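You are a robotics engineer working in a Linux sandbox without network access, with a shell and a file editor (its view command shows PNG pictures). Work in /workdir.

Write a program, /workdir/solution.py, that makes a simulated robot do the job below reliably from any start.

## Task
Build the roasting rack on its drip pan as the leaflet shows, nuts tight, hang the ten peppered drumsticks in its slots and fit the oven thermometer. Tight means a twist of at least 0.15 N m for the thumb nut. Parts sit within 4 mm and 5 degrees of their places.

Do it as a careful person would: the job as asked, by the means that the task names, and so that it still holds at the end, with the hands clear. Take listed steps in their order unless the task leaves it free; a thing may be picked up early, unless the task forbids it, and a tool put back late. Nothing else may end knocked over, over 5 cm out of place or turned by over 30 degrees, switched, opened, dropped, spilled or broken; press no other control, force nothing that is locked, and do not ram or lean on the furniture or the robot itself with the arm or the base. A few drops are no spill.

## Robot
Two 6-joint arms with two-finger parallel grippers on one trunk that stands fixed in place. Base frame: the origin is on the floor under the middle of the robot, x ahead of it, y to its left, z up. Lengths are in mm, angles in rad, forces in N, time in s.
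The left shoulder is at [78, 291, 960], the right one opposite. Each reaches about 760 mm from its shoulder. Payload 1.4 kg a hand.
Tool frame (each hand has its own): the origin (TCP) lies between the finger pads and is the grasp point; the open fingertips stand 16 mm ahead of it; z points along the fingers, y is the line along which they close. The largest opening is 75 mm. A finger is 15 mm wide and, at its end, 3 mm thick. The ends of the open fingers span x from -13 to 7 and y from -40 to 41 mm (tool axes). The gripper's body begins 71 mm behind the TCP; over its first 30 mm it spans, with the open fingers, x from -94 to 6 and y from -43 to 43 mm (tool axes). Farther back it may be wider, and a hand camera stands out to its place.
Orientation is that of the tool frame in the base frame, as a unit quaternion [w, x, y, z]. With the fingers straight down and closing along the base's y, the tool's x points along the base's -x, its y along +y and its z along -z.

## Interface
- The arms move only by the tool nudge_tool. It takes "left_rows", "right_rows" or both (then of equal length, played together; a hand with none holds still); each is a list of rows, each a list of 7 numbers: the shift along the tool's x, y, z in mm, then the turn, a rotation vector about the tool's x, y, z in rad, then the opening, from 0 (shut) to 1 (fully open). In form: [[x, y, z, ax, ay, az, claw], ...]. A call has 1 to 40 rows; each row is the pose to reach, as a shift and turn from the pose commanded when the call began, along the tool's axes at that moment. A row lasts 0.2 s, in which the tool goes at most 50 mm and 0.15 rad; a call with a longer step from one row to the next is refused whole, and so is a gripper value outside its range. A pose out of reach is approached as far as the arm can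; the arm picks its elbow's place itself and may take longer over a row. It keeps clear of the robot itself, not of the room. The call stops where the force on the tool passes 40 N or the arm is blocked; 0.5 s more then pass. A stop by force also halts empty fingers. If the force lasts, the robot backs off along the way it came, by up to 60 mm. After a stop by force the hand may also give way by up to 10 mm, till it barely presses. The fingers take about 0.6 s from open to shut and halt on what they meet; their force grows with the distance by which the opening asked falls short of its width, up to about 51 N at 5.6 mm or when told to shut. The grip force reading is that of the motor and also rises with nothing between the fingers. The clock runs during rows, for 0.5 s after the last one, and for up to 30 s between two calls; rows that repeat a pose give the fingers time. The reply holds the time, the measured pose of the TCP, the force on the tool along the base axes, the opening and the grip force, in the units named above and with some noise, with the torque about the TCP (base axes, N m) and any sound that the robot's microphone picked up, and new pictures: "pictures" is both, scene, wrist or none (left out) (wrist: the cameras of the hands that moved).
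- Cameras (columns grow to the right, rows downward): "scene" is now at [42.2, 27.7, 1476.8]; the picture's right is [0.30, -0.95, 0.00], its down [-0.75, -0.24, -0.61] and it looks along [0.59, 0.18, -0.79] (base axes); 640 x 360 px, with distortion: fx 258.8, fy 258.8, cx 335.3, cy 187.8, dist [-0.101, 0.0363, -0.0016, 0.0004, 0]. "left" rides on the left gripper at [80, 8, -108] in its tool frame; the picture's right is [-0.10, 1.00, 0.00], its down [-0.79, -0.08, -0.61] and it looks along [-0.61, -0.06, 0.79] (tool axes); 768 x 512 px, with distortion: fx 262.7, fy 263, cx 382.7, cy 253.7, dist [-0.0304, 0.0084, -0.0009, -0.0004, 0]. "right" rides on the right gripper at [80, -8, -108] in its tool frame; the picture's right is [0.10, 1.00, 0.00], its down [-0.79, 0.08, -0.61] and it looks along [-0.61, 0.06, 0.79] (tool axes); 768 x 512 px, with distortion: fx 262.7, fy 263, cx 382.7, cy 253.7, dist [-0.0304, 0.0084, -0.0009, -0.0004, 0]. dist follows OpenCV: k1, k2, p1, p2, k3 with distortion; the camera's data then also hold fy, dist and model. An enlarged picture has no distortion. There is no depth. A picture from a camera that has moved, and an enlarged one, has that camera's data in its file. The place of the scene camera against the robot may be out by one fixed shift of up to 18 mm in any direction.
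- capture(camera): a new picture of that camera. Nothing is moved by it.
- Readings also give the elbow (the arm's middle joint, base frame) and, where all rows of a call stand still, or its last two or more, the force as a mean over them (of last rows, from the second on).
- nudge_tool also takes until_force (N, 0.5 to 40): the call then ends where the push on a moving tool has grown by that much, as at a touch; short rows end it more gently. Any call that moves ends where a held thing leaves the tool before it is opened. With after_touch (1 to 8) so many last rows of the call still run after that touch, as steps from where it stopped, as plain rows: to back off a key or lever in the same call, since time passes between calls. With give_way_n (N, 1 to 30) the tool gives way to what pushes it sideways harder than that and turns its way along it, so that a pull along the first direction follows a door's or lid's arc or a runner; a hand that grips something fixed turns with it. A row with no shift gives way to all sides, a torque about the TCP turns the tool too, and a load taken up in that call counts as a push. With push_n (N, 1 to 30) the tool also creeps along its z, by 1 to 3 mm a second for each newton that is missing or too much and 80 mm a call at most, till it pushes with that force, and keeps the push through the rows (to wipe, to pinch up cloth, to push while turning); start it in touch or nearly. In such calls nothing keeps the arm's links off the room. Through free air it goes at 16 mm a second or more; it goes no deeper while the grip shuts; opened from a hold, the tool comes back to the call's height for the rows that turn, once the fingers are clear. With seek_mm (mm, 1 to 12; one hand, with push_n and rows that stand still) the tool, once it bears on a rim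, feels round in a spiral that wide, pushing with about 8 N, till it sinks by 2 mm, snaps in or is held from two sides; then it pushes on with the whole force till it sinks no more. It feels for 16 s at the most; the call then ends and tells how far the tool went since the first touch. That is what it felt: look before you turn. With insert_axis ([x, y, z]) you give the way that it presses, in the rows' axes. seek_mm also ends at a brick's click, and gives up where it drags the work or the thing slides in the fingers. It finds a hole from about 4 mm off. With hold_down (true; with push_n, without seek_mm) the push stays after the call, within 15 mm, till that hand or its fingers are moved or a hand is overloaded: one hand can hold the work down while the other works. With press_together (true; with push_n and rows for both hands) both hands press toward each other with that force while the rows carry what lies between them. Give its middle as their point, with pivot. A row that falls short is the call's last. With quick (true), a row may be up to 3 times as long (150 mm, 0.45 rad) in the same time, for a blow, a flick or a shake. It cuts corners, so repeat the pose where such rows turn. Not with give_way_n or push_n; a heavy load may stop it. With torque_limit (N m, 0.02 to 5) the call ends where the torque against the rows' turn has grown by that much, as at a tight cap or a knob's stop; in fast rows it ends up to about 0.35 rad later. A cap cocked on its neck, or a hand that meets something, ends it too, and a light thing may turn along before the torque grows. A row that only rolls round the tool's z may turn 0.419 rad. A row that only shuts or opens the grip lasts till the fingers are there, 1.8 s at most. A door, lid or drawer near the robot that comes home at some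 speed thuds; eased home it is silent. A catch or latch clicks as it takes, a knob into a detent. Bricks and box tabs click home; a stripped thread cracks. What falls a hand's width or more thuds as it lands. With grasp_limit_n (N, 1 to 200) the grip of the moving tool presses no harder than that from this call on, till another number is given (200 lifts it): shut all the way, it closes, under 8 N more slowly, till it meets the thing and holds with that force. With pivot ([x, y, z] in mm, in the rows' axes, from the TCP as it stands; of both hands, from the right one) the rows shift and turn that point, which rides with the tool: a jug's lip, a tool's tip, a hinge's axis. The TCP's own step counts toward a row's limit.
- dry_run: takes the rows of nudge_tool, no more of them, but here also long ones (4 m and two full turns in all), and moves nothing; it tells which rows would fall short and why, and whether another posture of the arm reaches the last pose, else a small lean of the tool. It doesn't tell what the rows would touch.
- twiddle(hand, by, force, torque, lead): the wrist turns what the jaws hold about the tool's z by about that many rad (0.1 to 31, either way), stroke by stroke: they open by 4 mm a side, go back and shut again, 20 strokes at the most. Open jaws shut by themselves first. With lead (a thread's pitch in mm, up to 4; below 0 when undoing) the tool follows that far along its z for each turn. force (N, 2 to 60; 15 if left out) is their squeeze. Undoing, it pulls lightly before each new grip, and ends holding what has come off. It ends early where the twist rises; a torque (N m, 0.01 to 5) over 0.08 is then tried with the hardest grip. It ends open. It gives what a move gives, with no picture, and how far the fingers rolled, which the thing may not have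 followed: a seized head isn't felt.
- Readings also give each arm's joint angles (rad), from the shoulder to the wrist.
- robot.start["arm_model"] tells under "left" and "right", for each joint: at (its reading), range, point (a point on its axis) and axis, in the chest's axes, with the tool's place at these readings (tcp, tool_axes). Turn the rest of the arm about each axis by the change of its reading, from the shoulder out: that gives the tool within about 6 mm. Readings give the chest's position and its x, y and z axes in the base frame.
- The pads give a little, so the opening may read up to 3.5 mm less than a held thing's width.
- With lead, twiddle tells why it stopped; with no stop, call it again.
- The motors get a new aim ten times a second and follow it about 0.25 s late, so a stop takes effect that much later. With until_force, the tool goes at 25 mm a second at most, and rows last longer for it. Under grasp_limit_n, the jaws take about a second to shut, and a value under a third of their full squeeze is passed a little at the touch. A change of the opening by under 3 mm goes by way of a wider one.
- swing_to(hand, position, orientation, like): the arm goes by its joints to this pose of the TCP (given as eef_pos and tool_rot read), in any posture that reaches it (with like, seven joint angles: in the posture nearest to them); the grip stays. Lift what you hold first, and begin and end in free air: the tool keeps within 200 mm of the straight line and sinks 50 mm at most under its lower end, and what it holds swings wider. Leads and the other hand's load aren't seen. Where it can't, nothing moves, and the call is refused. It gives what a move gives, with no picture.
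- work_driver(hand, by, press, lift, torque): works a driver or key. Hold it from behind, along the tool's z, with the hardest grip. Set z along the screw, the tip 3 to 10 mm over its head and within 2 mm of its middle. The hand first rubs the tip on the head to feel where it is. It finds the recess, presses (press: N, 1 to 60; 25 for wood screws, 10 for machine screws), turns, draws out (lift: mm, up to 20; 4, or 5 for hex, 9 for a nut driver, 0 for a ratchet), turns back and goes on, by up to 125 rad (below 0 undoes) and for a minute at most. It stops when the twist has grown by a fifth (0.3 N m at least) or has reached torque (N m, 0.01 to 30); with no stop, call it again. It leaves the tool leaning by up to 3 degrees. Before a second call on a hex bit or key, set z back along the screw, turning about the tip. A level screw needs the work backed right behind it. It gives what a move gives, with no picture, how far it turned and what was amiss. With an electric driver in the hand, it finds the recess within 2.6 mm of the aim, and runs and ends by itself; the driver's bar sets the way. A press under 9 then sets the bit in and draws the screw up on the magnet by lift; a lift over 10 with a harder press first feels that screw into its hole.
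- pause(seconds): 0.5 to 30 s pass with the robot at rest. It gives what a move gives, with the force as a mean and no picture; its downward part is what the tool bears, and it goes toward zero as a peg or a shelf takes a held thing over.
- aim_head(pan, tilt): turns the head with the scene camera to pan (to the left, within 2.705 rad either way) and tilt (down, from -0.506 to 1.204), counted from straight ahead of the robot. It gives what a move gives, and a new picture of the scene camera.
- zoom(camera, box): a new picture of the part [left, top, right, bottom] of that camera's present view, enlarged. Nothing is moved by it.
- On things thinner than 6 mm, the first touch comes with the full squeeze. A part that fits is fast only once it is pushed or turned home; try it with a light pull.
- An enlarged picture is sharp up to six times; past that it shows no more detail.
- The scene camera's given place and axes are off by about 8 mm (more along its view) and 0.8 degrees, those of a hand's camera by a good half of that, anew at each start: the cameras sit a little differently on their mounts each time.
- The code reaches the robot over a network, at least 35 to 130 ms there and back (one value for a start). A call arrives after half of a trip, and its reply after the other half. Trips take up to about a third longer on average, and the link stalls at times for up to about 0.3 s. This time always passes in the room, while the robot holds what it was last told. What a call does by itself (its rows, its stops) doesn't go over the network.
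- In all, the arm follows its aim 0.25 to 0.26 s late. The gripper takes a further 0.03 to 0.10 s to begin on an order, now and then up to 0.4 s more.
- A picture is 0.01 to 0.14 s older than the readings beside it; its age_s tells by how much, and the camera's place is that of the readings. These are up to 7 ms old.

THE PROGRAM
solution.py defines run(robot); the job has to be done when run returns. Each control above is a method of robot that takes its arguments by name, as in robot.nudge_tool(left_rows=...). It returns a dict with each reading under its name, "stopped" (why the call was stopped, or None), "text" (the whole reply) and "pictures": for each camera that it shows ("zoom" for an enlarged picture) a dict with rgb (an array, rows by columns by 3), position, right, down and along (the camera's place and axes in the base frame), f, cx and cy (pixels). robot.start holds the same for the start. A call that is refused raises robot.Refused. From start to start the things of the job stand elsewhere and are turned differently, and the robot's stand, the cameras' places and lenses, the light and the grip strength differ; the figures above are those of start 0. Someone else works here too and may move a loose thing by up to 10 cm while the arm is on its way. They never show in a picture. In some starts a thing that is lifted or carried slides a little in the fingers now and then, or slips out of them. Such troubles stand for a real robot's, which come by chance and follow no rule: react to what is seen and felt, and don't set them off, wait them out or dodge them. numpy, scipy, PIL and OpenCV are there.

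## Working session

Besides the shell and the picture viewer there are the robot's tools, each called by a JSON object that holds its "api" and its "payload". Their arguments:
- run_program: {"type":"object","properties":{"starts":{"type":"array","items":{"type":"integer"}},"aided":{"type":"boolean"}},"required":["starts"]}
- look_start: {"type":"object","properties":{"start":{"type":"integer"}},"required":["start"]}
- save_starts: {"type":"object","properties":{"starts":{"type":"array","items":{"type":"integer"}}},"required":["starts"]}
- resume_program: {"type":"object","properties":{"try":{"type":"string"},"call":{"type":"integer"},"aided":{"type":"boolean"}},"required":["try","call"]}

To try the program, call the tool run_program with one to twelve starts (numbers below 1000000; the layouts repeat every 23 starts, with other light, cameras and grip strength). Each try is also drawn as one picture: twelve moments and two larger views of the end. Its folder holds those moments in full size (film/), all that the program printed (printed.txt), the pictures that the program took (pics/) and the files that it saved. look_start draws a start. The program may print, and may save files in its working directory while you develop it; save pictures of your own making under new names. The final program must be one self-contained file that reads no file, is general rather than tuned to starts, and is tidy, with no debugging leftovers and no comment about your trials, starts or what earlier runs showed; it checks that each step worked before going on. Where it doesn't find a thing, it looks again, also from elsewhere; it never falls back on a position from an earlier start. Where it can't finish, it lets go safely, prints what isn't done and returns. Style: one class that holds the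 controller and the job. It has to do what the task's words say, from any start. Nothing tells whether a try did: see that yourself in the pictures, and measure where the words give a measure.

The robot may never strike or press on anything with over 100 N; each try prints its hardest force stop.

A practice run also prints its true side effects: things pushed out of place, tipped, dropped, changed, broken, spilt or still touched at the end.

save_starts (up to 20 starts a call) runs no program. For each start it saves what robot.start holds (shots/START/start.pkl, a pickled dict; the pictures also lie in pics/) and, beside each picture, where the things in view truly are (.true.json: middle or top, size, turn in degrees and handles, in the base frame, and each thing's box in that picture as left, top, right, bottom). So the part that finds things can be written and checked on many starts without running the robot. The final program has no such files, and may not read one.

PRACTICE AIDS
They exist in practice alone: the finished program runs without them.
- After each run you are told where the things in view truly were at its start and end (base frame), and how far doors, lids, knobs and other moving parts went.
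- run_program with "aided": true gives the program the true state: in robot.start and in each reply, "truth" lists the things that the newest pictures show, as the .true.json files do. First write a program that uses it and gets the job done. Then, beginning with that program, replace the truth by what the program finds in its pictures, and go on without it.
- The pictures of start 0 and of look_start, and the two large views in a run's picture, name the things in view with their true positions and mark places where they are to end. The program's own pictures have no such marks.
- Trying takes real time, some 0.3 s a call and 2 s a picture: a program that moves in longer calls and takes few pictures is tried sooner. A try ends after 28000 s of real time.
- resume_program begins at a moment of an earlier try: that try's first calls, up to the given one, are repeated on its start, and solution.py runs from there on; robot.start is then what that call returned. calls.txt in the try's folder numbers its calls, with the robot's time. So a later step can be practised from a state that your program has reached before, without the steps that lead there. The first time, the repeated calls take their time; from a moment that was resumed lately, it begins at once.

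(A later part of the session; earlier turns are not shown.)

```bash
cd /workdir; cat src/g_handle.py src/h_job.py; echo ------; cat dev/x5.py dev/mk.py dev/dbg.py dev/load.py dev/mock.py dev/t31.py
```

```text
    # Handling

    def backed_off(self, tools, distance):
        """Tool poses drawn back, half along the fingers and half upward."""
        way = UP - tools[..., :3, 2]
        return shifted(tools, distance * way / np.maximum(np.linalg.norm(way, axis=-1, keepdims=True), 1e-6))

    def hold_costs(self, part, poses):
        """For each pose of a part, and each hold of either hand: the cost of that hold, and the tool's pose."""
        kind, holds = part.kind, part.kind.holds
        alike = poses[:, None] @ frame(axes=spin(2, np.arange(kind.alike) * 2 * np.pi / kind.alike))
        tools = alike[:, None] @ holds.tools[:, None]
        widths = np.broadcast_to(holds.widths[:, None], tools.shape[:3])
        likely = (tools[..., 2, 2] < -0.1) & (np.abs(tools[..., 2, 1]) < 0.55) & np.isfinite(holds.costs)[:, None]
        # The camera has to look down on the work, and level jaws are best.
        awkward = 30 * np.maximum(tools[..., 2, :3] @ CAMERA_AXIS + 0.4, 0) ** 2 + 2 * np.abs(tools[..., 2, 1])
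        boxes, results = self.boxes(skip=(part,)), []
        for hand in HANDS:
            costs = np.full(tools.shape[:3], np.inf)
            for k, width in zip(*grid(np.arange(len(poses)), np.unique(holds.widths))):
                chosen = likely[k] & (widths[k] == width)
                if chosen.any():
                    ways = np.stack([tools[k, chosen], shifted(tools[k, chosen], 32 * UP), self.backed_off(tools[k, chosen], 50)], 1)
                    costs[k, chosen] = self.strain(hand, ways, boxes, width + JAW_ROOM) + awkward[k, chosen]
            best = costs.argmin(2)
            results.append((costs.min(2) + holds.costs / 2, np.take_along_axis(tools, best[..., None, None, None], 2)[:, :, 0]))
        return [np.concatenate(each, 1) for each in zip(*results)]

    def next_move(self, part, goal, stops):
        """The first move on a part's way to a goal: the hand, its hold and pose, and where the part goes next.

        Where no one hold serves well from here to the goal, the part is set down at stops and taken anew."""
        holds = part.kind.holds
        (taking,), (tools,) = self.hold_costs(part, part.pose[None])
        (onward,), (ends,) = self.hold_costs(part, goal[None])
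        places, final = np.repeat(goal[None], len(onward), 0), np.ones(len(onward), bool)
        if len(stops) and taking.min() + onward.min() + 2 * REGRASP_COST < (taking + onward).min():
            costs, halts = self.hold_costs(part, stops)
            # A part that is set down one step off its resting tilt settles by itself.
            runs = np.arange(len(onward)).reshape(-1, 36)
            steps = np.array([np.roll(runs, step, 1).ravel() for step in (0, 1, -1)])
            for _ in range(3):
                setting = costs[:, steps] + np.array([0, 3, 3])[:, None] + (costs + onward).min(1)[:, None, None] + REGRASP_COST
                stop, step = np.divmod(setting.reshape(-1, len(onward)).argmin(0), 3)
                better = np.flatnonzero(setting.min((0, 1)) < onward)
                onward[better], places[better], final[better] = setting.min((0, 1))[better], stops[stop[better]], False
                ends[better] = halts[stop[better], steps[step[better], better]]
        best = np.argmin(taking + onward)
        hand, k = divmod(best, len(holds.costs))
        return Record(part=part, hand=HANDS[hand], tool=tools[best], height=holds.heights[k], width=holds.widths[k],
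                      end=ends[best], place=places[best], final=final[best], cost=taking[best] + onward[best])

    def pick_up(self, part, move, force=200):
        """Takes a part as planned; False if it turns out to lie elsewhere."""
        hand, kind = move.hand, part.kind
        arm, planned = self.arms[hand], part.pose
        self.park(HANDS[hand == "left"])
        arm.opening = move.width + JAW_ROOM
        self.travel(hand, self.backed_off(move.tool, 50))
        if not self.close_look(hand, part):
            return False
        change = difference(part.pose, planned)
        tilt = np.cross(planned[:3, 2], part.pose[:3, 2])
        if np.linalg.norm(change[:3]) > 10 or np.linalg.norm(tilt) > 8 * DEG:
            return False
        grip = frame(move.height * UP)
        tool = shifted(move.tool, (part.pose @ grip - planned @ grip)[:3, 3] * [1, 1, 0.5])
        tool = nudged(tool, np.r_[0, 0, 0, 0, 0, change[5] * (kind.alike < 8 or abs(planned[2, 2]) < 0.7)])
        self.slide(hand, self.backed_off(tool, 12), step=16)
        self.slide(hand, tool, step=5)
        self.settle(hand, tool, 1.4)
        width = self.set_jaws(hand, 0, force)
        if not -4.5 < width - move.width < 3 or width < 1:
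            self.set_jaws(hand, move.width + JAW_ROOM)
            self.slide(hand, self.backed_off(self.tool(hand), 50))
            raise Trouble("the fingers shut to %.1f mm on a %s" % (width, kind.name))
        # The pads centre the part and square it up.
        hold = inverse(self.tool(hand)) @ part.pose @ grip
        hold[1, 3] = 0
        squared = hold[1, :3] * ([1, 1, 0] if kind is not LEG else np.abs(hold[1, :3]) > 0.7)
        arm.hold = nudged(hold, np.r_[0, 0, 0, np.cross(hold[:3, :3] @ squared, [0, 1, 0])]) @ inverse(grip)
        arm.part, arm.grip_width, part.pose = part, width, None
        self.slide(hand, shifted(self.tool(hand), 36 * UP), step=8)
        self.check_grip(hand)
        return True

    def check_grip(self, hand):
        arm = self.arms[hand]
        if arm.width < 0.5 * arm.grip_width:
            name = arm.part.kind.name
            self.forget([arm.part])
            arm.part = None
            raise Trouble("a %s slipped out of the fingers" % name)

    def held(self, hand):
        return self.tool(hand) @ self.arms[hand].hold

    def carrying(self, hand, place, tool):
        """The tool pose, near this one, that puts the held part at a place."""
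        arm = self.arms[hand]
        sector = 2 * np.pi / arm.part.kind.alike
        about = (inverse(place) @ tool @ arm.hold)[:2, :2]
        about = np.arctan2(about[1, 0] - about[0, 1], about[0, 0] + about[1, 1])
        about = about if sector < 0.5 else np.round(about / sector) * sector
        return place @ frame(axes=spin(2, about)) @ inverse(arm.hold)

    def let_go(self, hand, pose=None, fitted=False):
        """Opens the fingers, with the arm's push taken off first, and draws the hand back."""
        arm = self.arms[hand]
        self.slide(hand, self.tool(hand), learn=False)
        part, pose = arm.part, self.held(hand) if pose is None else pose
        self.set_jaws(hand, arm.width + JAW_ROOM, 200)
        arm.part, part.pose, part.fitted = None, pose, fitted
        self.slide(hand, self.backed_off(self.tool(hand), 50), step=14)

    def lower(self, hand, tool, beyond, **options):
        """Goes down to a tool pose and presses on by some way; returns how far above the pose the part stays."""
        tip = self.arms[hand].hold[:, 3]
        self.slide(hand, shifted(tool, -beyond * UP), step=4, learn=False, **options)
        return ((self.tool(hand) - tool) @ tip)[2]

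    def stir(self, hand, tool, radius, twist=0.0, turns=3):
        """Feels round a tool pose in a widening spiral, and comes back to it."""
        share = np.linspace(0.03, 1, 10 * turns)
        angle = 2 * np.pi * turns * share + self.random.uniform(0, 2 * np.pi)
        size = np.sqrt(share)[:, None]
        changes = size * np.c_[radius * np.cos(angle), radius * np.sin(angle), np.zeros((len(share), 3)), twist * np.sin(1.6 * angle)]
        poses = [nudged(tool, change) for change in changes] + [nudged(tool, -0.4 * changes[-1]), tool]
        self.follow(hand, self.solve(hand, np.array(poses)), learn=False)

    def mate(self, hand, place, tool, depth, tips=((0, 0, 0),), tolerance=1.0, twist=0.0, enough=None):
        """Lowers the held part to its place, where it has to slip in or over by this depth."""
        arm, enough = self.arms[hand], enough or depth - 2.5
        self.travel(hand, shifted(self.carrying(hand, place, tool), (depth + 14) * UP))
        for attempt in range(5):
            self.check_grip(hand)
            self.check_hold(hand)
            tool = self.carrying(hand, place, tool)
            above = shifted(tool, (depth + 4) * UP)
            self.slide(hand, above, step=5)
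            self.settle(hand, above, tolerance, placed(arm.hold, tips), height=0.3)
            height = self.lower(hand, shifted(tool, depth * UP), 6) + depth
            if height > depth - 3:
                self.stir(hand, shifted(tool, (depth - 7) * UP), 2.5 + attempt, twist)
                height = ((self.tool(hand) - tool) @ arm.hold[:, 3])[2]
            if height < depth - 3:
                tool = shifted(tool, np.clip(difference(self.tool(hand), tool)[:3], -3, 3) * [1, 1, 0])
                height = self.lower(hand, tool, 6)
                if height > depth - enough:
                    self.stir(hand, shifted(tool, -9 * UP), 2.5, twist, turns=2)
                    height = self.lower(hand, tool, 9)
                if height < depth - enough:
                    return
            self.slide(hand, shifted(self.carrying(hand, place, tool), (depth + 10) * UP), step=6, learn=False)
        raise Trouble("a %s does not go into its place" % arm.part.kind.name)

    # The job

    def get_ready(self):
        for hand in HANDS:
            pose = self.tool(hand)
            pose[2, 3] = max(pose[2, 3], 1005)
            self.slide(hand, pose, step=30)
            self.park(hand)
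        self.find_site()
        self.obstacles = {
            "ground": [block((-240, -620, 600), (600, 620, TABLE_TOP)), block((-170, -440, 700), (170, 440, MAT_TOP))],
            "pan": [block((-166.5, -92.5, 700), (166.5, 92.5, PAN_FLOOR))]
                   + [block((-166.5, y - 2, 700), (166.5, y + 2, PAN_RIM)) for y in (-90.5, 90.5)]
                   + [block((x - 2, -92.5, 700), (x + 2, 92.5, PAN_RIM)) for x in (-164.5, 164.5)],
            "sockets": [block((*corner - 10.5, 750), (*corner + 10.5, SOCKET_TOP)) for corner in CORNERS],
            "leaflet": [block((212, -230, 700), (400, 230, 1010))],
            "robot": robot_boxes(inverse(self.site) @ frame(np.mean(list(SHOULDER.values()), 0)))}
        self.overview((PLATE, DRUMSTICK, LEG, POST, NUT, THERMOMETER))
        self.obstacles["holders"] = [box(leg.pose @ frame((0, 0, 9)), (12, 12, 9)) for leg in self.known(LEG) if leg.pose[2, 2] > 0.9]
        self.obstacles["unexplored"] = [block((-210, -600, 700), (600, 600, 920))]
        for hand in HANDS:
            self.calibrate(hand)
            self.park(hand)
        del self.obstacles["unexplored"]
        self.obstacles["robot"] = robot_boxes(frame(np.mean([self.shoulder(hand)[:3, 3] for hand in HANDS], 0), self.site[:3, :3].T))

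    def bring(self, kind, goal, stops):
        """Picks up a part with a hold that serves at the goal; returns the hand and the tool's pose there."""
        for _ in range(8):
            move = min((self.next_move(part, goal, stops(part)) for part in self.known(kind)), key=lambda each: each.cost, default=None)
            if move is None or move.cost == np.inf:
                raise Trouble("no %s is within reach" % kind.name)
            if not self.pick_up(move.part, move):
                continue
            if move.final:
                return move.hand, move.end
            if kind is LEG and move.place[2, 2] > 0.9:
                self.mate(move.hand, move.place, move.end, SOCKET_TOP - PAN_FLOOR)
                self.let_go(move.hand, move.place)
            else:
                self.set_down(move.hand, move.end, move.place)
        raise Trouble("a %s cannot be got into a hold that serves" % kind.name)

    def set_down(self, hand, tool, place):
        self.travel(hand, shifted(tool, 25 * UP))
        self.check_grip(hand)
        self.look(hand)
        self.lower(hand, tool, 3)
        self.let_go(hand, place)

    def fit_leg(self, corner):
        def stops(part):
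            taken = [leg.pose[:2, 3] for leg in self.parts if leg.kind is LEG and leg.pose is not None]
            return np.array([frame((*other, PAN_FLOOR)) for other in CORNERS
                             if all(np.linalg.norm(other - place) > 10 for place in taken + [corner])])

        goal = frame((*corner, PAN_FLOOR))
        hand, tool = self.bring(LEG, goal, stops)
        self.mate(hand, goal, tool, SOCKET_TOP - PAN_FLOOR)
        self.let_go(hand, goal, fitted=True)

    def fit_plate(self):
        goal, on_studs = frame(PLATE_TOP * UP), frame((PLATE_TOP + STUD_LENGTH) * UP)
        for hand in HANDS:
            self.park(hand)
        view = self.survey(corners_of((-170, -95, PAN_FLOOR), (170, 95, PLATE_TOP + 20)))[0]
        hand, tool = self.bring(PLATE, goal, lambda part: ())
        arm = self.arms[hand]
        self.travel(hand, shifted(self.carrying(hand, on_studs, tool), 16 * UP))
        fit = self.sight_plate(view, self.held(hand), 2.5)
        for attempt in range(10):
            self.check_grip(hand)
            if fit.share > 0.5:
                arm.hold = inverse(self.tool(hand)) @ fit.pose
            tool = self.carrying(hand, on_studs, tool)
            self.slide(hand, shifted(self.tool(hand), max(0, on_studs[2, 3] + 7 - self.held(hand)[2, 3]) * UP), step=4, learn=False)
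            self.settle(hand, shifted(tool, 5 * UP), 0.8, placed(arm.hold, np.c_[CORNERS, np.zeros(4)]), height=0.2)
            height = self.lower(hand, tool, 5)
            if height > -3.5 and attempt:
                self.stir(hand, shifted(tool, -4 * UP), 2.5, 0.008)
                height = self.lower(hand, tool, 6)
            if height < -3.5 and self.lower(hand, shifted(tool, -STUD_LENGTH * UP), 10) < 8:
                self.let_go(hand, goal, fitted=True)
                return
            pose = self.held(hand)
            pose[2, 3] = on_studs[2, 3]
            fit = self.sight_plate(view, pose, 0.4)
        raise Trouble("the plate does not go over the studs")
------
def nut_height(s,h,xy,z):
    v=s.look(h); near=s.enlarged(h,v,np.r_[xy,z+8]+np.vstack([np.eye(3),-np.eye(3)])*24); near.mask=s.hand_mask(h,near)
    f=refit(near,NUT,frame((*xy,z)),np.diag([0.5,0.5,1.5,0.03,0.03,0.01])**2,(),s.random); near.extra=[('nut',f.pose)]
    s.say('   nut',f.hits,'%.2f'%f.share,f.pose[:3,3]-[*xy,PLATE_TOP],f.pose[:2,2]/DEG); return f.pose[2,3]
def put_nut(s,xy):
    goal=frame((*xy,PLATE_TOP+4.5))
    holds=NUT.holds; keep=holds.costs.copy(); holds.costs=np.where(holds.tools[:,2,2]<-0.999,keep,np.inf)
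    s.forget([p for p in s.known(NUT) if p.pose[2,2]<0.9 or p.score<0.5])
    h,tool=s.bring(NUT,goal,lambda p:()); holds.costs=keep; a=s.arms[h]
    s.mate(h,goal,tool,8.5,tolerance=0.7)
    s.slide(h,s.tool(h),learn=False); s.forget([a.part]); a.part=None; s.set_jaws(h,40)
    return h
def strokes(s,h,xy,lean,h0,h1,n,force):
    a=s.arms[h]; z=nut_height(s,h,xy,PLATE_TOP+4)
    def at(hd,z): return frame((*xy,z+12),pointing(hd,lean))@frame((0,0,-10))
    T=s.tool(h); now=np.arctan2(T[1,1],T[0,1])-np.pi/2; now=(now-(h0+h1)/2+np.pi)%(2*np.pi)-np.pi+(h0+h1)/2
< truncated lines 263-264 >
...ge(n):
        s.tag='s%d'%k
        s.follow(h,arc(now,h0,z)); s.settle(h,at(h0,z),1.2); s.set_jaws(h,0,force[k]); s.rep(h,'grip %d'%force[k],at(h0,z))
        mid=(h0+h1)/2
        s.follow(h,arc(h0,mid,z-1),learn=False); s.rep(h,'  half',at(mid,z))
        r=s.follow(h,arc(mid,h1,z-1),learn=False); s.rep(h,'  end ',at(h1,z)); now=h1
        s.set_jaws(h,40); s.rep(h,'  open',at(h1,z)); z=np.clip(nut_height(s,h,xy,z),PLATE_TOP,PLATE_TOP+6)
def experiment(s):
    if not s.known(PLATE,True):
        s.fit_plate(); s.say(s.true('plate')); s.checkpoint('plate')
    s.overview((NUT,THERMOMETER)); s.say(s.true('plate'),s.true('leg'))
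    xy=CORNERS[3]; h=put_nut(s,xy); s.checkpoint('on')
    way=xy-s.shoulder(h)[:2,3]; hd=np.arctan2(way[1],way[0])
    strokes(s,h,xy,0,hd+1.57,hd-1.57,14,[10]*10+[15,20,30,50])
import sys,glob
src=''.join(open(f).read() for f in sorted(glob.glob('/workdir/src/[a-y]_*.py')))
if len(sys.argv)==1: out=src+open('/workdir/src/z_run.py').read()
else:
    st=[open(f).read() for p in sys.argv[2:] for f in glob.glob('/workdir/runs/'+p)]
    out=src+'RESUME=%r\n'%st+open('/workdir/dev/dbg.py').read()+open('/workdir/dev/'+sys.argv[1]).read()
compile(out,'solution.py','exec'); open('/workdir/solution.py','w').write(out)
import time; print(time.strftime('%H:%M'),len(out.split('\n')),'lines')

import pickle, base64, zlib, time, traceback, os
np.set_printoptions(precision=1,suppress=True,linewidth=170)
def dots(view,X,k=1,col=(0,255,0),im=None,r=6):
    im=cv2.resize(view.image,None,fx=k,fy=k,interpolation=cv2.INTER_CUBIC) if im is None else im
    for u in (project(view,np.asarray(X)[:,:3])+0.5)*k-0.5:
        if np.abs(u).max()<5000: cv2.circle(im,(int(round(u[0]*8)),int(round(u[1]*8))),r,col,-1,cv2.LINE_AA,3)
    return im
LAY={0: [440, 495, 635, -286], 1: [440, 395, 609, -346], 2: [440, 495, 635, -196], 3: [440, 395, 619, -311], 4: [440, 445, 530, -255], 5: [490, 495, 289, -444], 6: [390, 395, 541, -346], 7: [390, 495, 269, -222], 8: [490, 395, 669, -457], 9: [490, 395, 657, -372], 10: [490, 345, 781, -470], 11: [490, 345, 324, -424], 12: [490, 295, 326, -383], 13: [490, 395, 496, -505], 14: [440, 345, 269, -382], 15: [490, 295, 571, -380], 16: [490, 345, 766, -437], 17: [490, 395, 683, -329], 18: [390, 445, 606, -130], 19: [490, 345, 670, -356]}
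class Debug(RackBuilder):
    def layout(s):
        k=np.array([v for nm in('plate','therm') for v in ([t['centre'] for t in s.truth if nm in t['name']]+[[np.nan]*3])[0][:2]])
        n=min(LAY,key=lambda n:np.nansum(np.abs(k-LAY[n]))); return n if np.nansum(np.abs(k-LAY[n]))<6 else -1
    def __init__(s,robot):
        s.n=0; s.t=0; s.tag=''; s.pending=[]; s.logf=open('log.txt','w'); os.makedirs('v',exist_ok=True); s.truth={}
        if robot.start['t']<1: RackBuilder.__init__(s,robot)
        s.robot=robot
        for st in RESUME:
            st=pickle.loads(zlib.decompress(base64.b64decode(st)))
            if all(np.linalg.norm(st['arms'][h].read[:3,3]-robot.start[h+'_eef_pos'])<1.5 for h in HANDS) and abs(st['t']-robot.start['t'])<60:
                s.__dict__.update(st); s.note(robot.start); s.say('resumed at',s.n)
                for p in s.parts: p.kind=globals()[p.kind.upper()]
                break
        else:
            assert not RESUME or robot.start['t']<1,'no state'
    def say(s,*a):
        print('[%d %.0fs]'%(s.n,s.t),*a,file=s.logf,flush=True)
    def note(s,r):
        s.t=r.get('t',s.t)
        if r.get('truth'): s.truth=r['truth']
        return RackBuilder.note(s,r)
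    def call(s,control,**k):
        s.flush()
        r=RackBuilder.call(s,control,**k); s.n+=1
        extra=[l for l in r['text'].split('\n') if l and not l.startswith(('t:','left_','right_','chest','head','left joints allow','right joints allow','picture','Picture'))]
        if control not in('capture','zoom','aim_head') and (r.get('stopped') or extra): s.say('  !',control,r.get('stopped'),extra)
        return r
    def keep(s,v,cam):
        s.pending.append((v,cam,s.n,s.tag)); return v
    def flush(s):
        for v,cam,n,tag in s.pending:
            d=dict(png=cv2.imencode('.jpg',v.image[...,::-1],[1,97])[1],focal=v.focal,centre=v.centre,pose=v.pose,cam=cam,tag=tag,t=s.t,mask=None if v.mask is None else cv2.imencode('.png',v.mask)[1])
            if cam in HANDS: a=s.arms[cam]; d.update(tool=s.tool(cam),width=a.width,hold=None if a.part is None else (a.part.kind.name,a.hold))
            d['parts']=[(p.kind.name,p.pose) for p in s.parts if p.pose is not None]+getattr(v,'extra',[])
            pickle.dump(d,open('v/%04d.pkl'%n,'wb'))
        s.pending=[]
    def picture(s,c): return s.keep(RackBuilder.picture(s,c),c)
    def enlarged(s,c,*a,**k): return s.keep(RackBuilder.enlarged(s,c,*a,**k),c)
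    def panorama(s,*a,**k): return s.keep(RackBuilder.panorama(s,*a,**k),'scene')
    def desc(s,k,p): return '%s t%.0f y%.0f'%(middle_of(k,p).round(1),np.arccos(np.clip(p[2,2],-1,1))/DEG,np.arctan2(p[1,2],p[0,2])/DEG)
    def overview(s,kinds):
        RackBuilder.overview(s,kinds)
        for k in kinds: s.say('stock',k.name,' '.join(s.desc(k,p.pose)+' %.2f'%p.score for p in s.known(k)))
    def pick_up(s,part,move,*a,**k):
        s.tag=part.kind.name
        s.say('PICK',move.hand,part.kind.name,s.desc(part.kind,part.pose),'h',move.height,'q',(s.solve(move.hand,move.tool)/DEG).round(),'->',move.place[:3,3].round(),'t%d'%(np.arccos(move.place[2,2])/DEG),(s.solve(move.hand,move.end)/DEG).round(),'%.1f'%move.cost)
        r=RackBuilder.pick_up(s,part,move,*a,**k); s.rep(move.hand,'  picked %s'%r); return r
    def close_look(s,hand,part):
        r=RackBuilder.close_look(s,hand,part); s.say('  close',r,s.desc(part.kind,part.pose)); return r
    def check_hold(s,hand,*a,**k):
        h=s.arms[hand].hold; f=RackBuilder.check_hold(s,hand,*a,**k); d=difference(f.pose,h)
        s.say('  hold',f.hits,'%.2f'%f.share,d[:3],d[3:]/DEG); return f
    def lower(s,hand,*a,**k):
        r=RackBuilder.lower(s,hand,*a,**k); s.say('  lower %.1f'%r,s.held(hand)[:3,3],'F',s.arms[hand].force); return r
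    def stir(s,hand,*a,**k):
        RackBuilder.stir(s,hand,*a,**k); s.say('  stir',s.held(hand)[:3,3] if s.arms[hand].part else '','F',s.arms[hand].force)
    def true(s,name):
        out=[]
        for t in s.truth:
            if name in t['name']: out.append((placed(inverse(s.site),[t['centre']])[0].round(1).tolist(),t['yaw'],t['tilt']))
        return out
    def sight_plate(s,view,pose,doubt):
        f=RackBuilder.sight_plate(s,view,pose,doubt); d=difference(f.pose,pose); s.pending[-1][0].extra=[('plate',f.pose)]
        s.say('  plate',f.hits,'%.2f'%f.share,f.pose[:3,3],(turn_of(f.pose[:3,:3])/DEG*10).round()/10,'moved',d[:3],d[3:]/DEG); return f
    def learn_errors(s,hand,slopes,fit):
        T=s.tool(hand); RackBuilder.learn_errors(s,hand,slopes,fit); d=difference(s.tool(hand),T)
        s.say('  look',hand,fit.hits,'%.2f'%fit.share,d[:3],d[3:]/DEG)
    def look(s,hand,*a,**k):
        v=RackBuilder.look(s,hand,*a,**k)
        if not v.matched: s.say('  look',hand,'UNMATCHED')
        return v
    def settle(s,hand,*a,**k):
        n=s.n; m=RackBuilder.settle(s,hand,*a,**k); s.say('  settle',hand,s.n-n,'%.2f'%m); return m
    def rep(s,hand,tag,goal=None):
        a=s.arms[hand]; T=s.tool(hand); d=None if goal is None else difference(T,goal)
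        s.say(tag,hand,T[:3,3],*(() if goal is None else ('off',d[:3],d[3:]/DEG)),'lead',(s.lead(hand)*1000).round(),'F',a.force,'T',(a.torque*100).round(),'w',a.width)
    def checkpoint(s,name):
        s.call('pause',seconds=0.5)
        st={k:v for k,v in s.__dict__.items() if k not in('robot','logf','pending','truth')}
        for p in s.parts: p.kind=p.kind.name
        blob=pickle.dumps(st)
        for p in s.parts: p.kind=globals()[p.kind.upper()]
        open('cp_%s.txt'%name,'w').write(base64.b64encode(zlib.compress(blob)).decode()); s.say('CHECKPOINT',name,s.n)
def run(robot):
    t0=time.time(); s=Debug(robot)
    try: experiment(s)
    except Exception:
        s.say(traceback.format_exc()); print(traceback.format_exc()[-300:])
    s.flush(); s.say('END real %.0f cpu %.0f'%(time.time()-t0,time.process_time()))
import glob,pickle,sys,json,time
sys.path.insert(0,'/workdir/dev')
from mont import mont
_src=''.join(open(f).read() for f in sorted(glob.glob('/workdir/src/[a-y]_*.py')))
exec(compile(_src,'src','exec'))
np.set_printoptions(precision=2,suppress=True,linewidth=170)
def truth0(s):
    return json.load(open(f'/workdir/shots/{s}/pics/000_scene.true.json'))['things']
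def dots(view,X,k=1,col=(0,255,0),im=None,r=6):
    im=cv2.resize(view.image,None,fx=k,fy=k,interpolation=cv2.INTER_CUBIC) if im is None else im
    for u in (project(view,np.asarray(X)[:,:3])+0.5)*k-0.5:
        if np.abs(u).max()<5000: cv2.circle(im,(int(round(u[0]*8)),int(round(u[1]*8))),r,col,-1,cv2.LINE_AA,3)
    return im
class Fake:
    def __init__(s,start): s.start=start; s.next=None
    def __getattr__(s,n):
        if n.startswith('__'): raise AttributeError(n)
        return lambda **k:s.next
def V(run,n):
    d=pickle.load(open(glob.glob(f'/workdir/runs/{run}/v/{n:04d}.pkl')[0],'rb')); im=np.ascontiguousarray(cv2.imdecode(d['png'],1)[...,::-1])
    v=make_view(dict(rgb=im,f=d['focal'],cx=d['centre'][0],cy=d['centre'][1]),d['pose'])
    v.__dict__.update({k:d[k] for k in d if k in('cam','tag','tool','width','t','hold','parts')}); v.n=n
    if d['mask'] is not None: v.mask=cv2.imdecode(d['mask'],0)
    return v
def VS(run,tag=None):
    out=[]
    for f in sorted(glob.glob(f'/workdir/runs/{run}/v/*.pkl')):
        d=pickle.load(open(f,'rb'))
        if tag is None or tag in d['tag']: out.append((int(f[-8:-4]),d['cam'],d['tag'],round(d['focal'])))
    return out
def CP(run,name):
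    import base64,zlib
    b=RackBuilder.__new__(RackBuilder); b.__dict__.update(pickle.loads(zlib.decompress(base64.b64decode(open(glob.glob(f'/workdir/runs/{run}/cp_{name}.txt')[0]).read()))))
    for p in getattr(b,'parts',[]): p.kind=globals()[p.kind.upper()]
    return b
def label(v,im=None):
    im=(v.image if im is None else im).copy(); cv2.putText(im,'%d %s'%(v.n,v.tag),(30,22),0,0.7,(0,255,0),2); return im
def outline_on(v,kind,pose,im,col=(0,255,0),k=1):
    return dots(v,edges_at(pose,kind.outline(placed(inverse(pose),[v.pose[:3,3]])[0],2.5)),k,col,im,r=6)
def drawn(v):
    im=v.image.copy()
    for name,p in v.parts: outline_on(v,globals()[name.upper()],p,im)
    if getattr(v,'hold',None): outline_on(v,globals()[v.hold[0].upper()],v.tool@v.hold[1],im,(0,255,255))
    return label(v,im)
from load import *
from t23 import desc
PANS={0:(440,130),1:(440,30),2:(440,130),3:(440,30),4:(440,80),5:(490,130),6:(390,30),7:(390,130),8:(490,30),9:(490,30),10:(490,-20),11:(490,-20),12:(490,-70),13:(490,30),14:(440,-20),15:(490,-70),16:(490,-20),17:(490,30),18:(390,80),19:(490,-20)}
class MockRobot:
    class Refused(Exception): pass
    def __init__(s):
        s.start=pickle.load(open('/workdir/shots/0/start.pkl','rb')); s.t=0; s.n=0; s.w={h:75. for h in HANDS}; s.between={h:0 for h in HANDS}
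        s.pose={h:frame(s.start[h+'_eef_pos'],Rotation.from_quat(np.roll(s.start[h+'_tool_rot'],-1)).as_matrix()) for h in HANDS}
    def reply(s):
        r=dict(t=s.t,stopped=None,text=''); s.n+=1
        for h in HANDS:
            r.update({h+'_eef_pos':s.pose[h][:3,3],h+'_tool_rot':np.roll(Rotation.from_matrix(s.pose[h][:3,:3]).as_quat(),1),h+'_gripper_width':s.w[h],h+'_ft_force':[0,0,0],h+'_wrist_torque':[0,0,0]})
        return r
    def nudge_tool(s,**k):
        for h in HANDS:
            rows=k.get(h+'_rows')
            if rows:
                rows=np.array(rows); assert len(rows)<=40 and np.isfinite(rows).all()
                s.pose[h]=s.pose[h]@frame(rows[-1,:3],turn(rows[-1,3:6])); s.w[h]=max(rows[-1,6]*75,s.between[h]); s.t+=0.2*len(rows)+0.6
        return s.reply()
    def pause(s,seconds): s.t+=seconds; return s.reply()
    def swing_to(s,**k): return s.reply()
friction_play=lambda t:0*t
import load; load.friction_play=friction_play
class Mock(RackBuilder):
    quiet=False
    def __init__(s,n,nuts=()):
        RackBuilder.__init__(s,MockRobot()); s.n=n; s.nuts=nuts; s.pics=0
        for a in s.arms.values(): a.errors[18:24]=0
    def say(s,*a):
        if not s.quiet: print('   [%ds]'%s.robot.t,*a)
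    def find_site(s): s.site=frame((*PANS[s.n],0))
    def calibrate(s,h): pass
    def look(s,h,*a,**k): s.pics+=1
    def close_look(s,h,p,*a,**k): s.pics+=2; return True
    def check_hold(s,*a,**k): s.pics+=2; return Record(share=1)
    def settle(s,*a,**k): return 0
    def overview(s,kinds):
        if s.parts: return
        def add(k,p): s.parts.append(Record(kind=k,pose=p,fitted=False))
        add(PLATE,frame((0,365,764.5))); add(POST,frame((116,-367,750)))
        for x in(-35,30):
            for y in(-335,-400): add(LEG,frame((x,y,750)))
        for x in(-141,-65,-3,73,134):
            for k in(-1,1): add(DRUMSTICK,posed(DRUMSTICK,np.array([x,k*232,768.5]),spin(2,-k*np.pi/2)@spin(1,93*DEG)))
        for x,y,t,yaw in s.nuts:
            g=750 if abs(x)<170 and abs(y)<440 else 740
            add(NUT,posed(NUT,np.array([x,y,g+{0:10,180:5,90:12}[t]]),spin(2,yaw*DEG)@spin(1,t*DEG)))
        t=[t for t in truth0(s.n) if 'therm' in t['name']][0]; A=spin(2,(t['yaw']+180)*DEG)@spin(1,t['tilt']*DEG)
        add(THERMOMETER,frame(np.array(t['centre'])-[*PANS[s.n],0]-40*A[:,2],A))
    def pick_up(s,part,move,*a,**k):
        s.robot.between[move.hand]=move.width-1
        s.say('pick',move.hand,part.kind.name,desc(part),'h',move.height,'q',(s.solve(move.hand,move.tool)/DEG).round(),'->',(move.place[:3,3]).round(),'t%d'%(np.arccos(move.place[2,2])/DEG),(s.solve(move.hand,move.end)/DEG).round(),'%.1f'%move.cost)
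        return RackBuilder.pick_up(s,part,move,*a,**k)
NUTS={1:[(82,-337,0,0),(136,-315,0,0),(-19,-474,0,0),(-85,-493,0,0)],5:[(-141,-326,0,0),(68,-303,0,0),(-57,-443,0,0),(197,-372,180,0)],7:[(175,-331,0,0),(90,-476,0,0),(-20,-486,0,0),(-181,-415,90,180)],
      10:[(-42,-491,0,0),(-176,-448,0,0),(180,-400,0,0),(85,-395,0,0)],16:[(79,-320,0,0),(-129,-481,0,0),(64,-458,0,0),(-2,-399,0,0)],18:[(132,-307,0,0),(134,-444,0,0),(-121,-408,0,0),(0,-445,0,0)]}
if __name__=='__main__':
  for n in map(int,sys.argv[1:]):
    t=time.time(); b=Mock(n,NUTS.get(n,())); print(n,PANS[n])
    try:
        b.get_ready()
        for c in CORNERS: b.fit_leg(c)
        b.fit_plate()
    except Trouble as e: print('   TROUBLE',e)
    print('   sim %ds calls %d cpu %ds'%(b.robot.t,b.robot.n,time.time()-t))
from load import *
run=sys.argv[1]; ns=[int(a) for a in sys.argv[3:]]
ims=[cv2.resize(drawn(V(run,n)),(640,427)) if V(run,n).image.shape[0]>400 else cv2.copyMakeBorder(drawn(V(run,n)),0,67,0,0,0)[:427,:640] for n in ns]
c=int(sys.argv[2])
while len(ims)%c: ims.append(ims[0]*0)
cv2.imwrite('/tmp/a.png',np.vstack([np.hstack(ims[i:i+c]) for i in range(0,len(ims),c)])[...,::-1])
```

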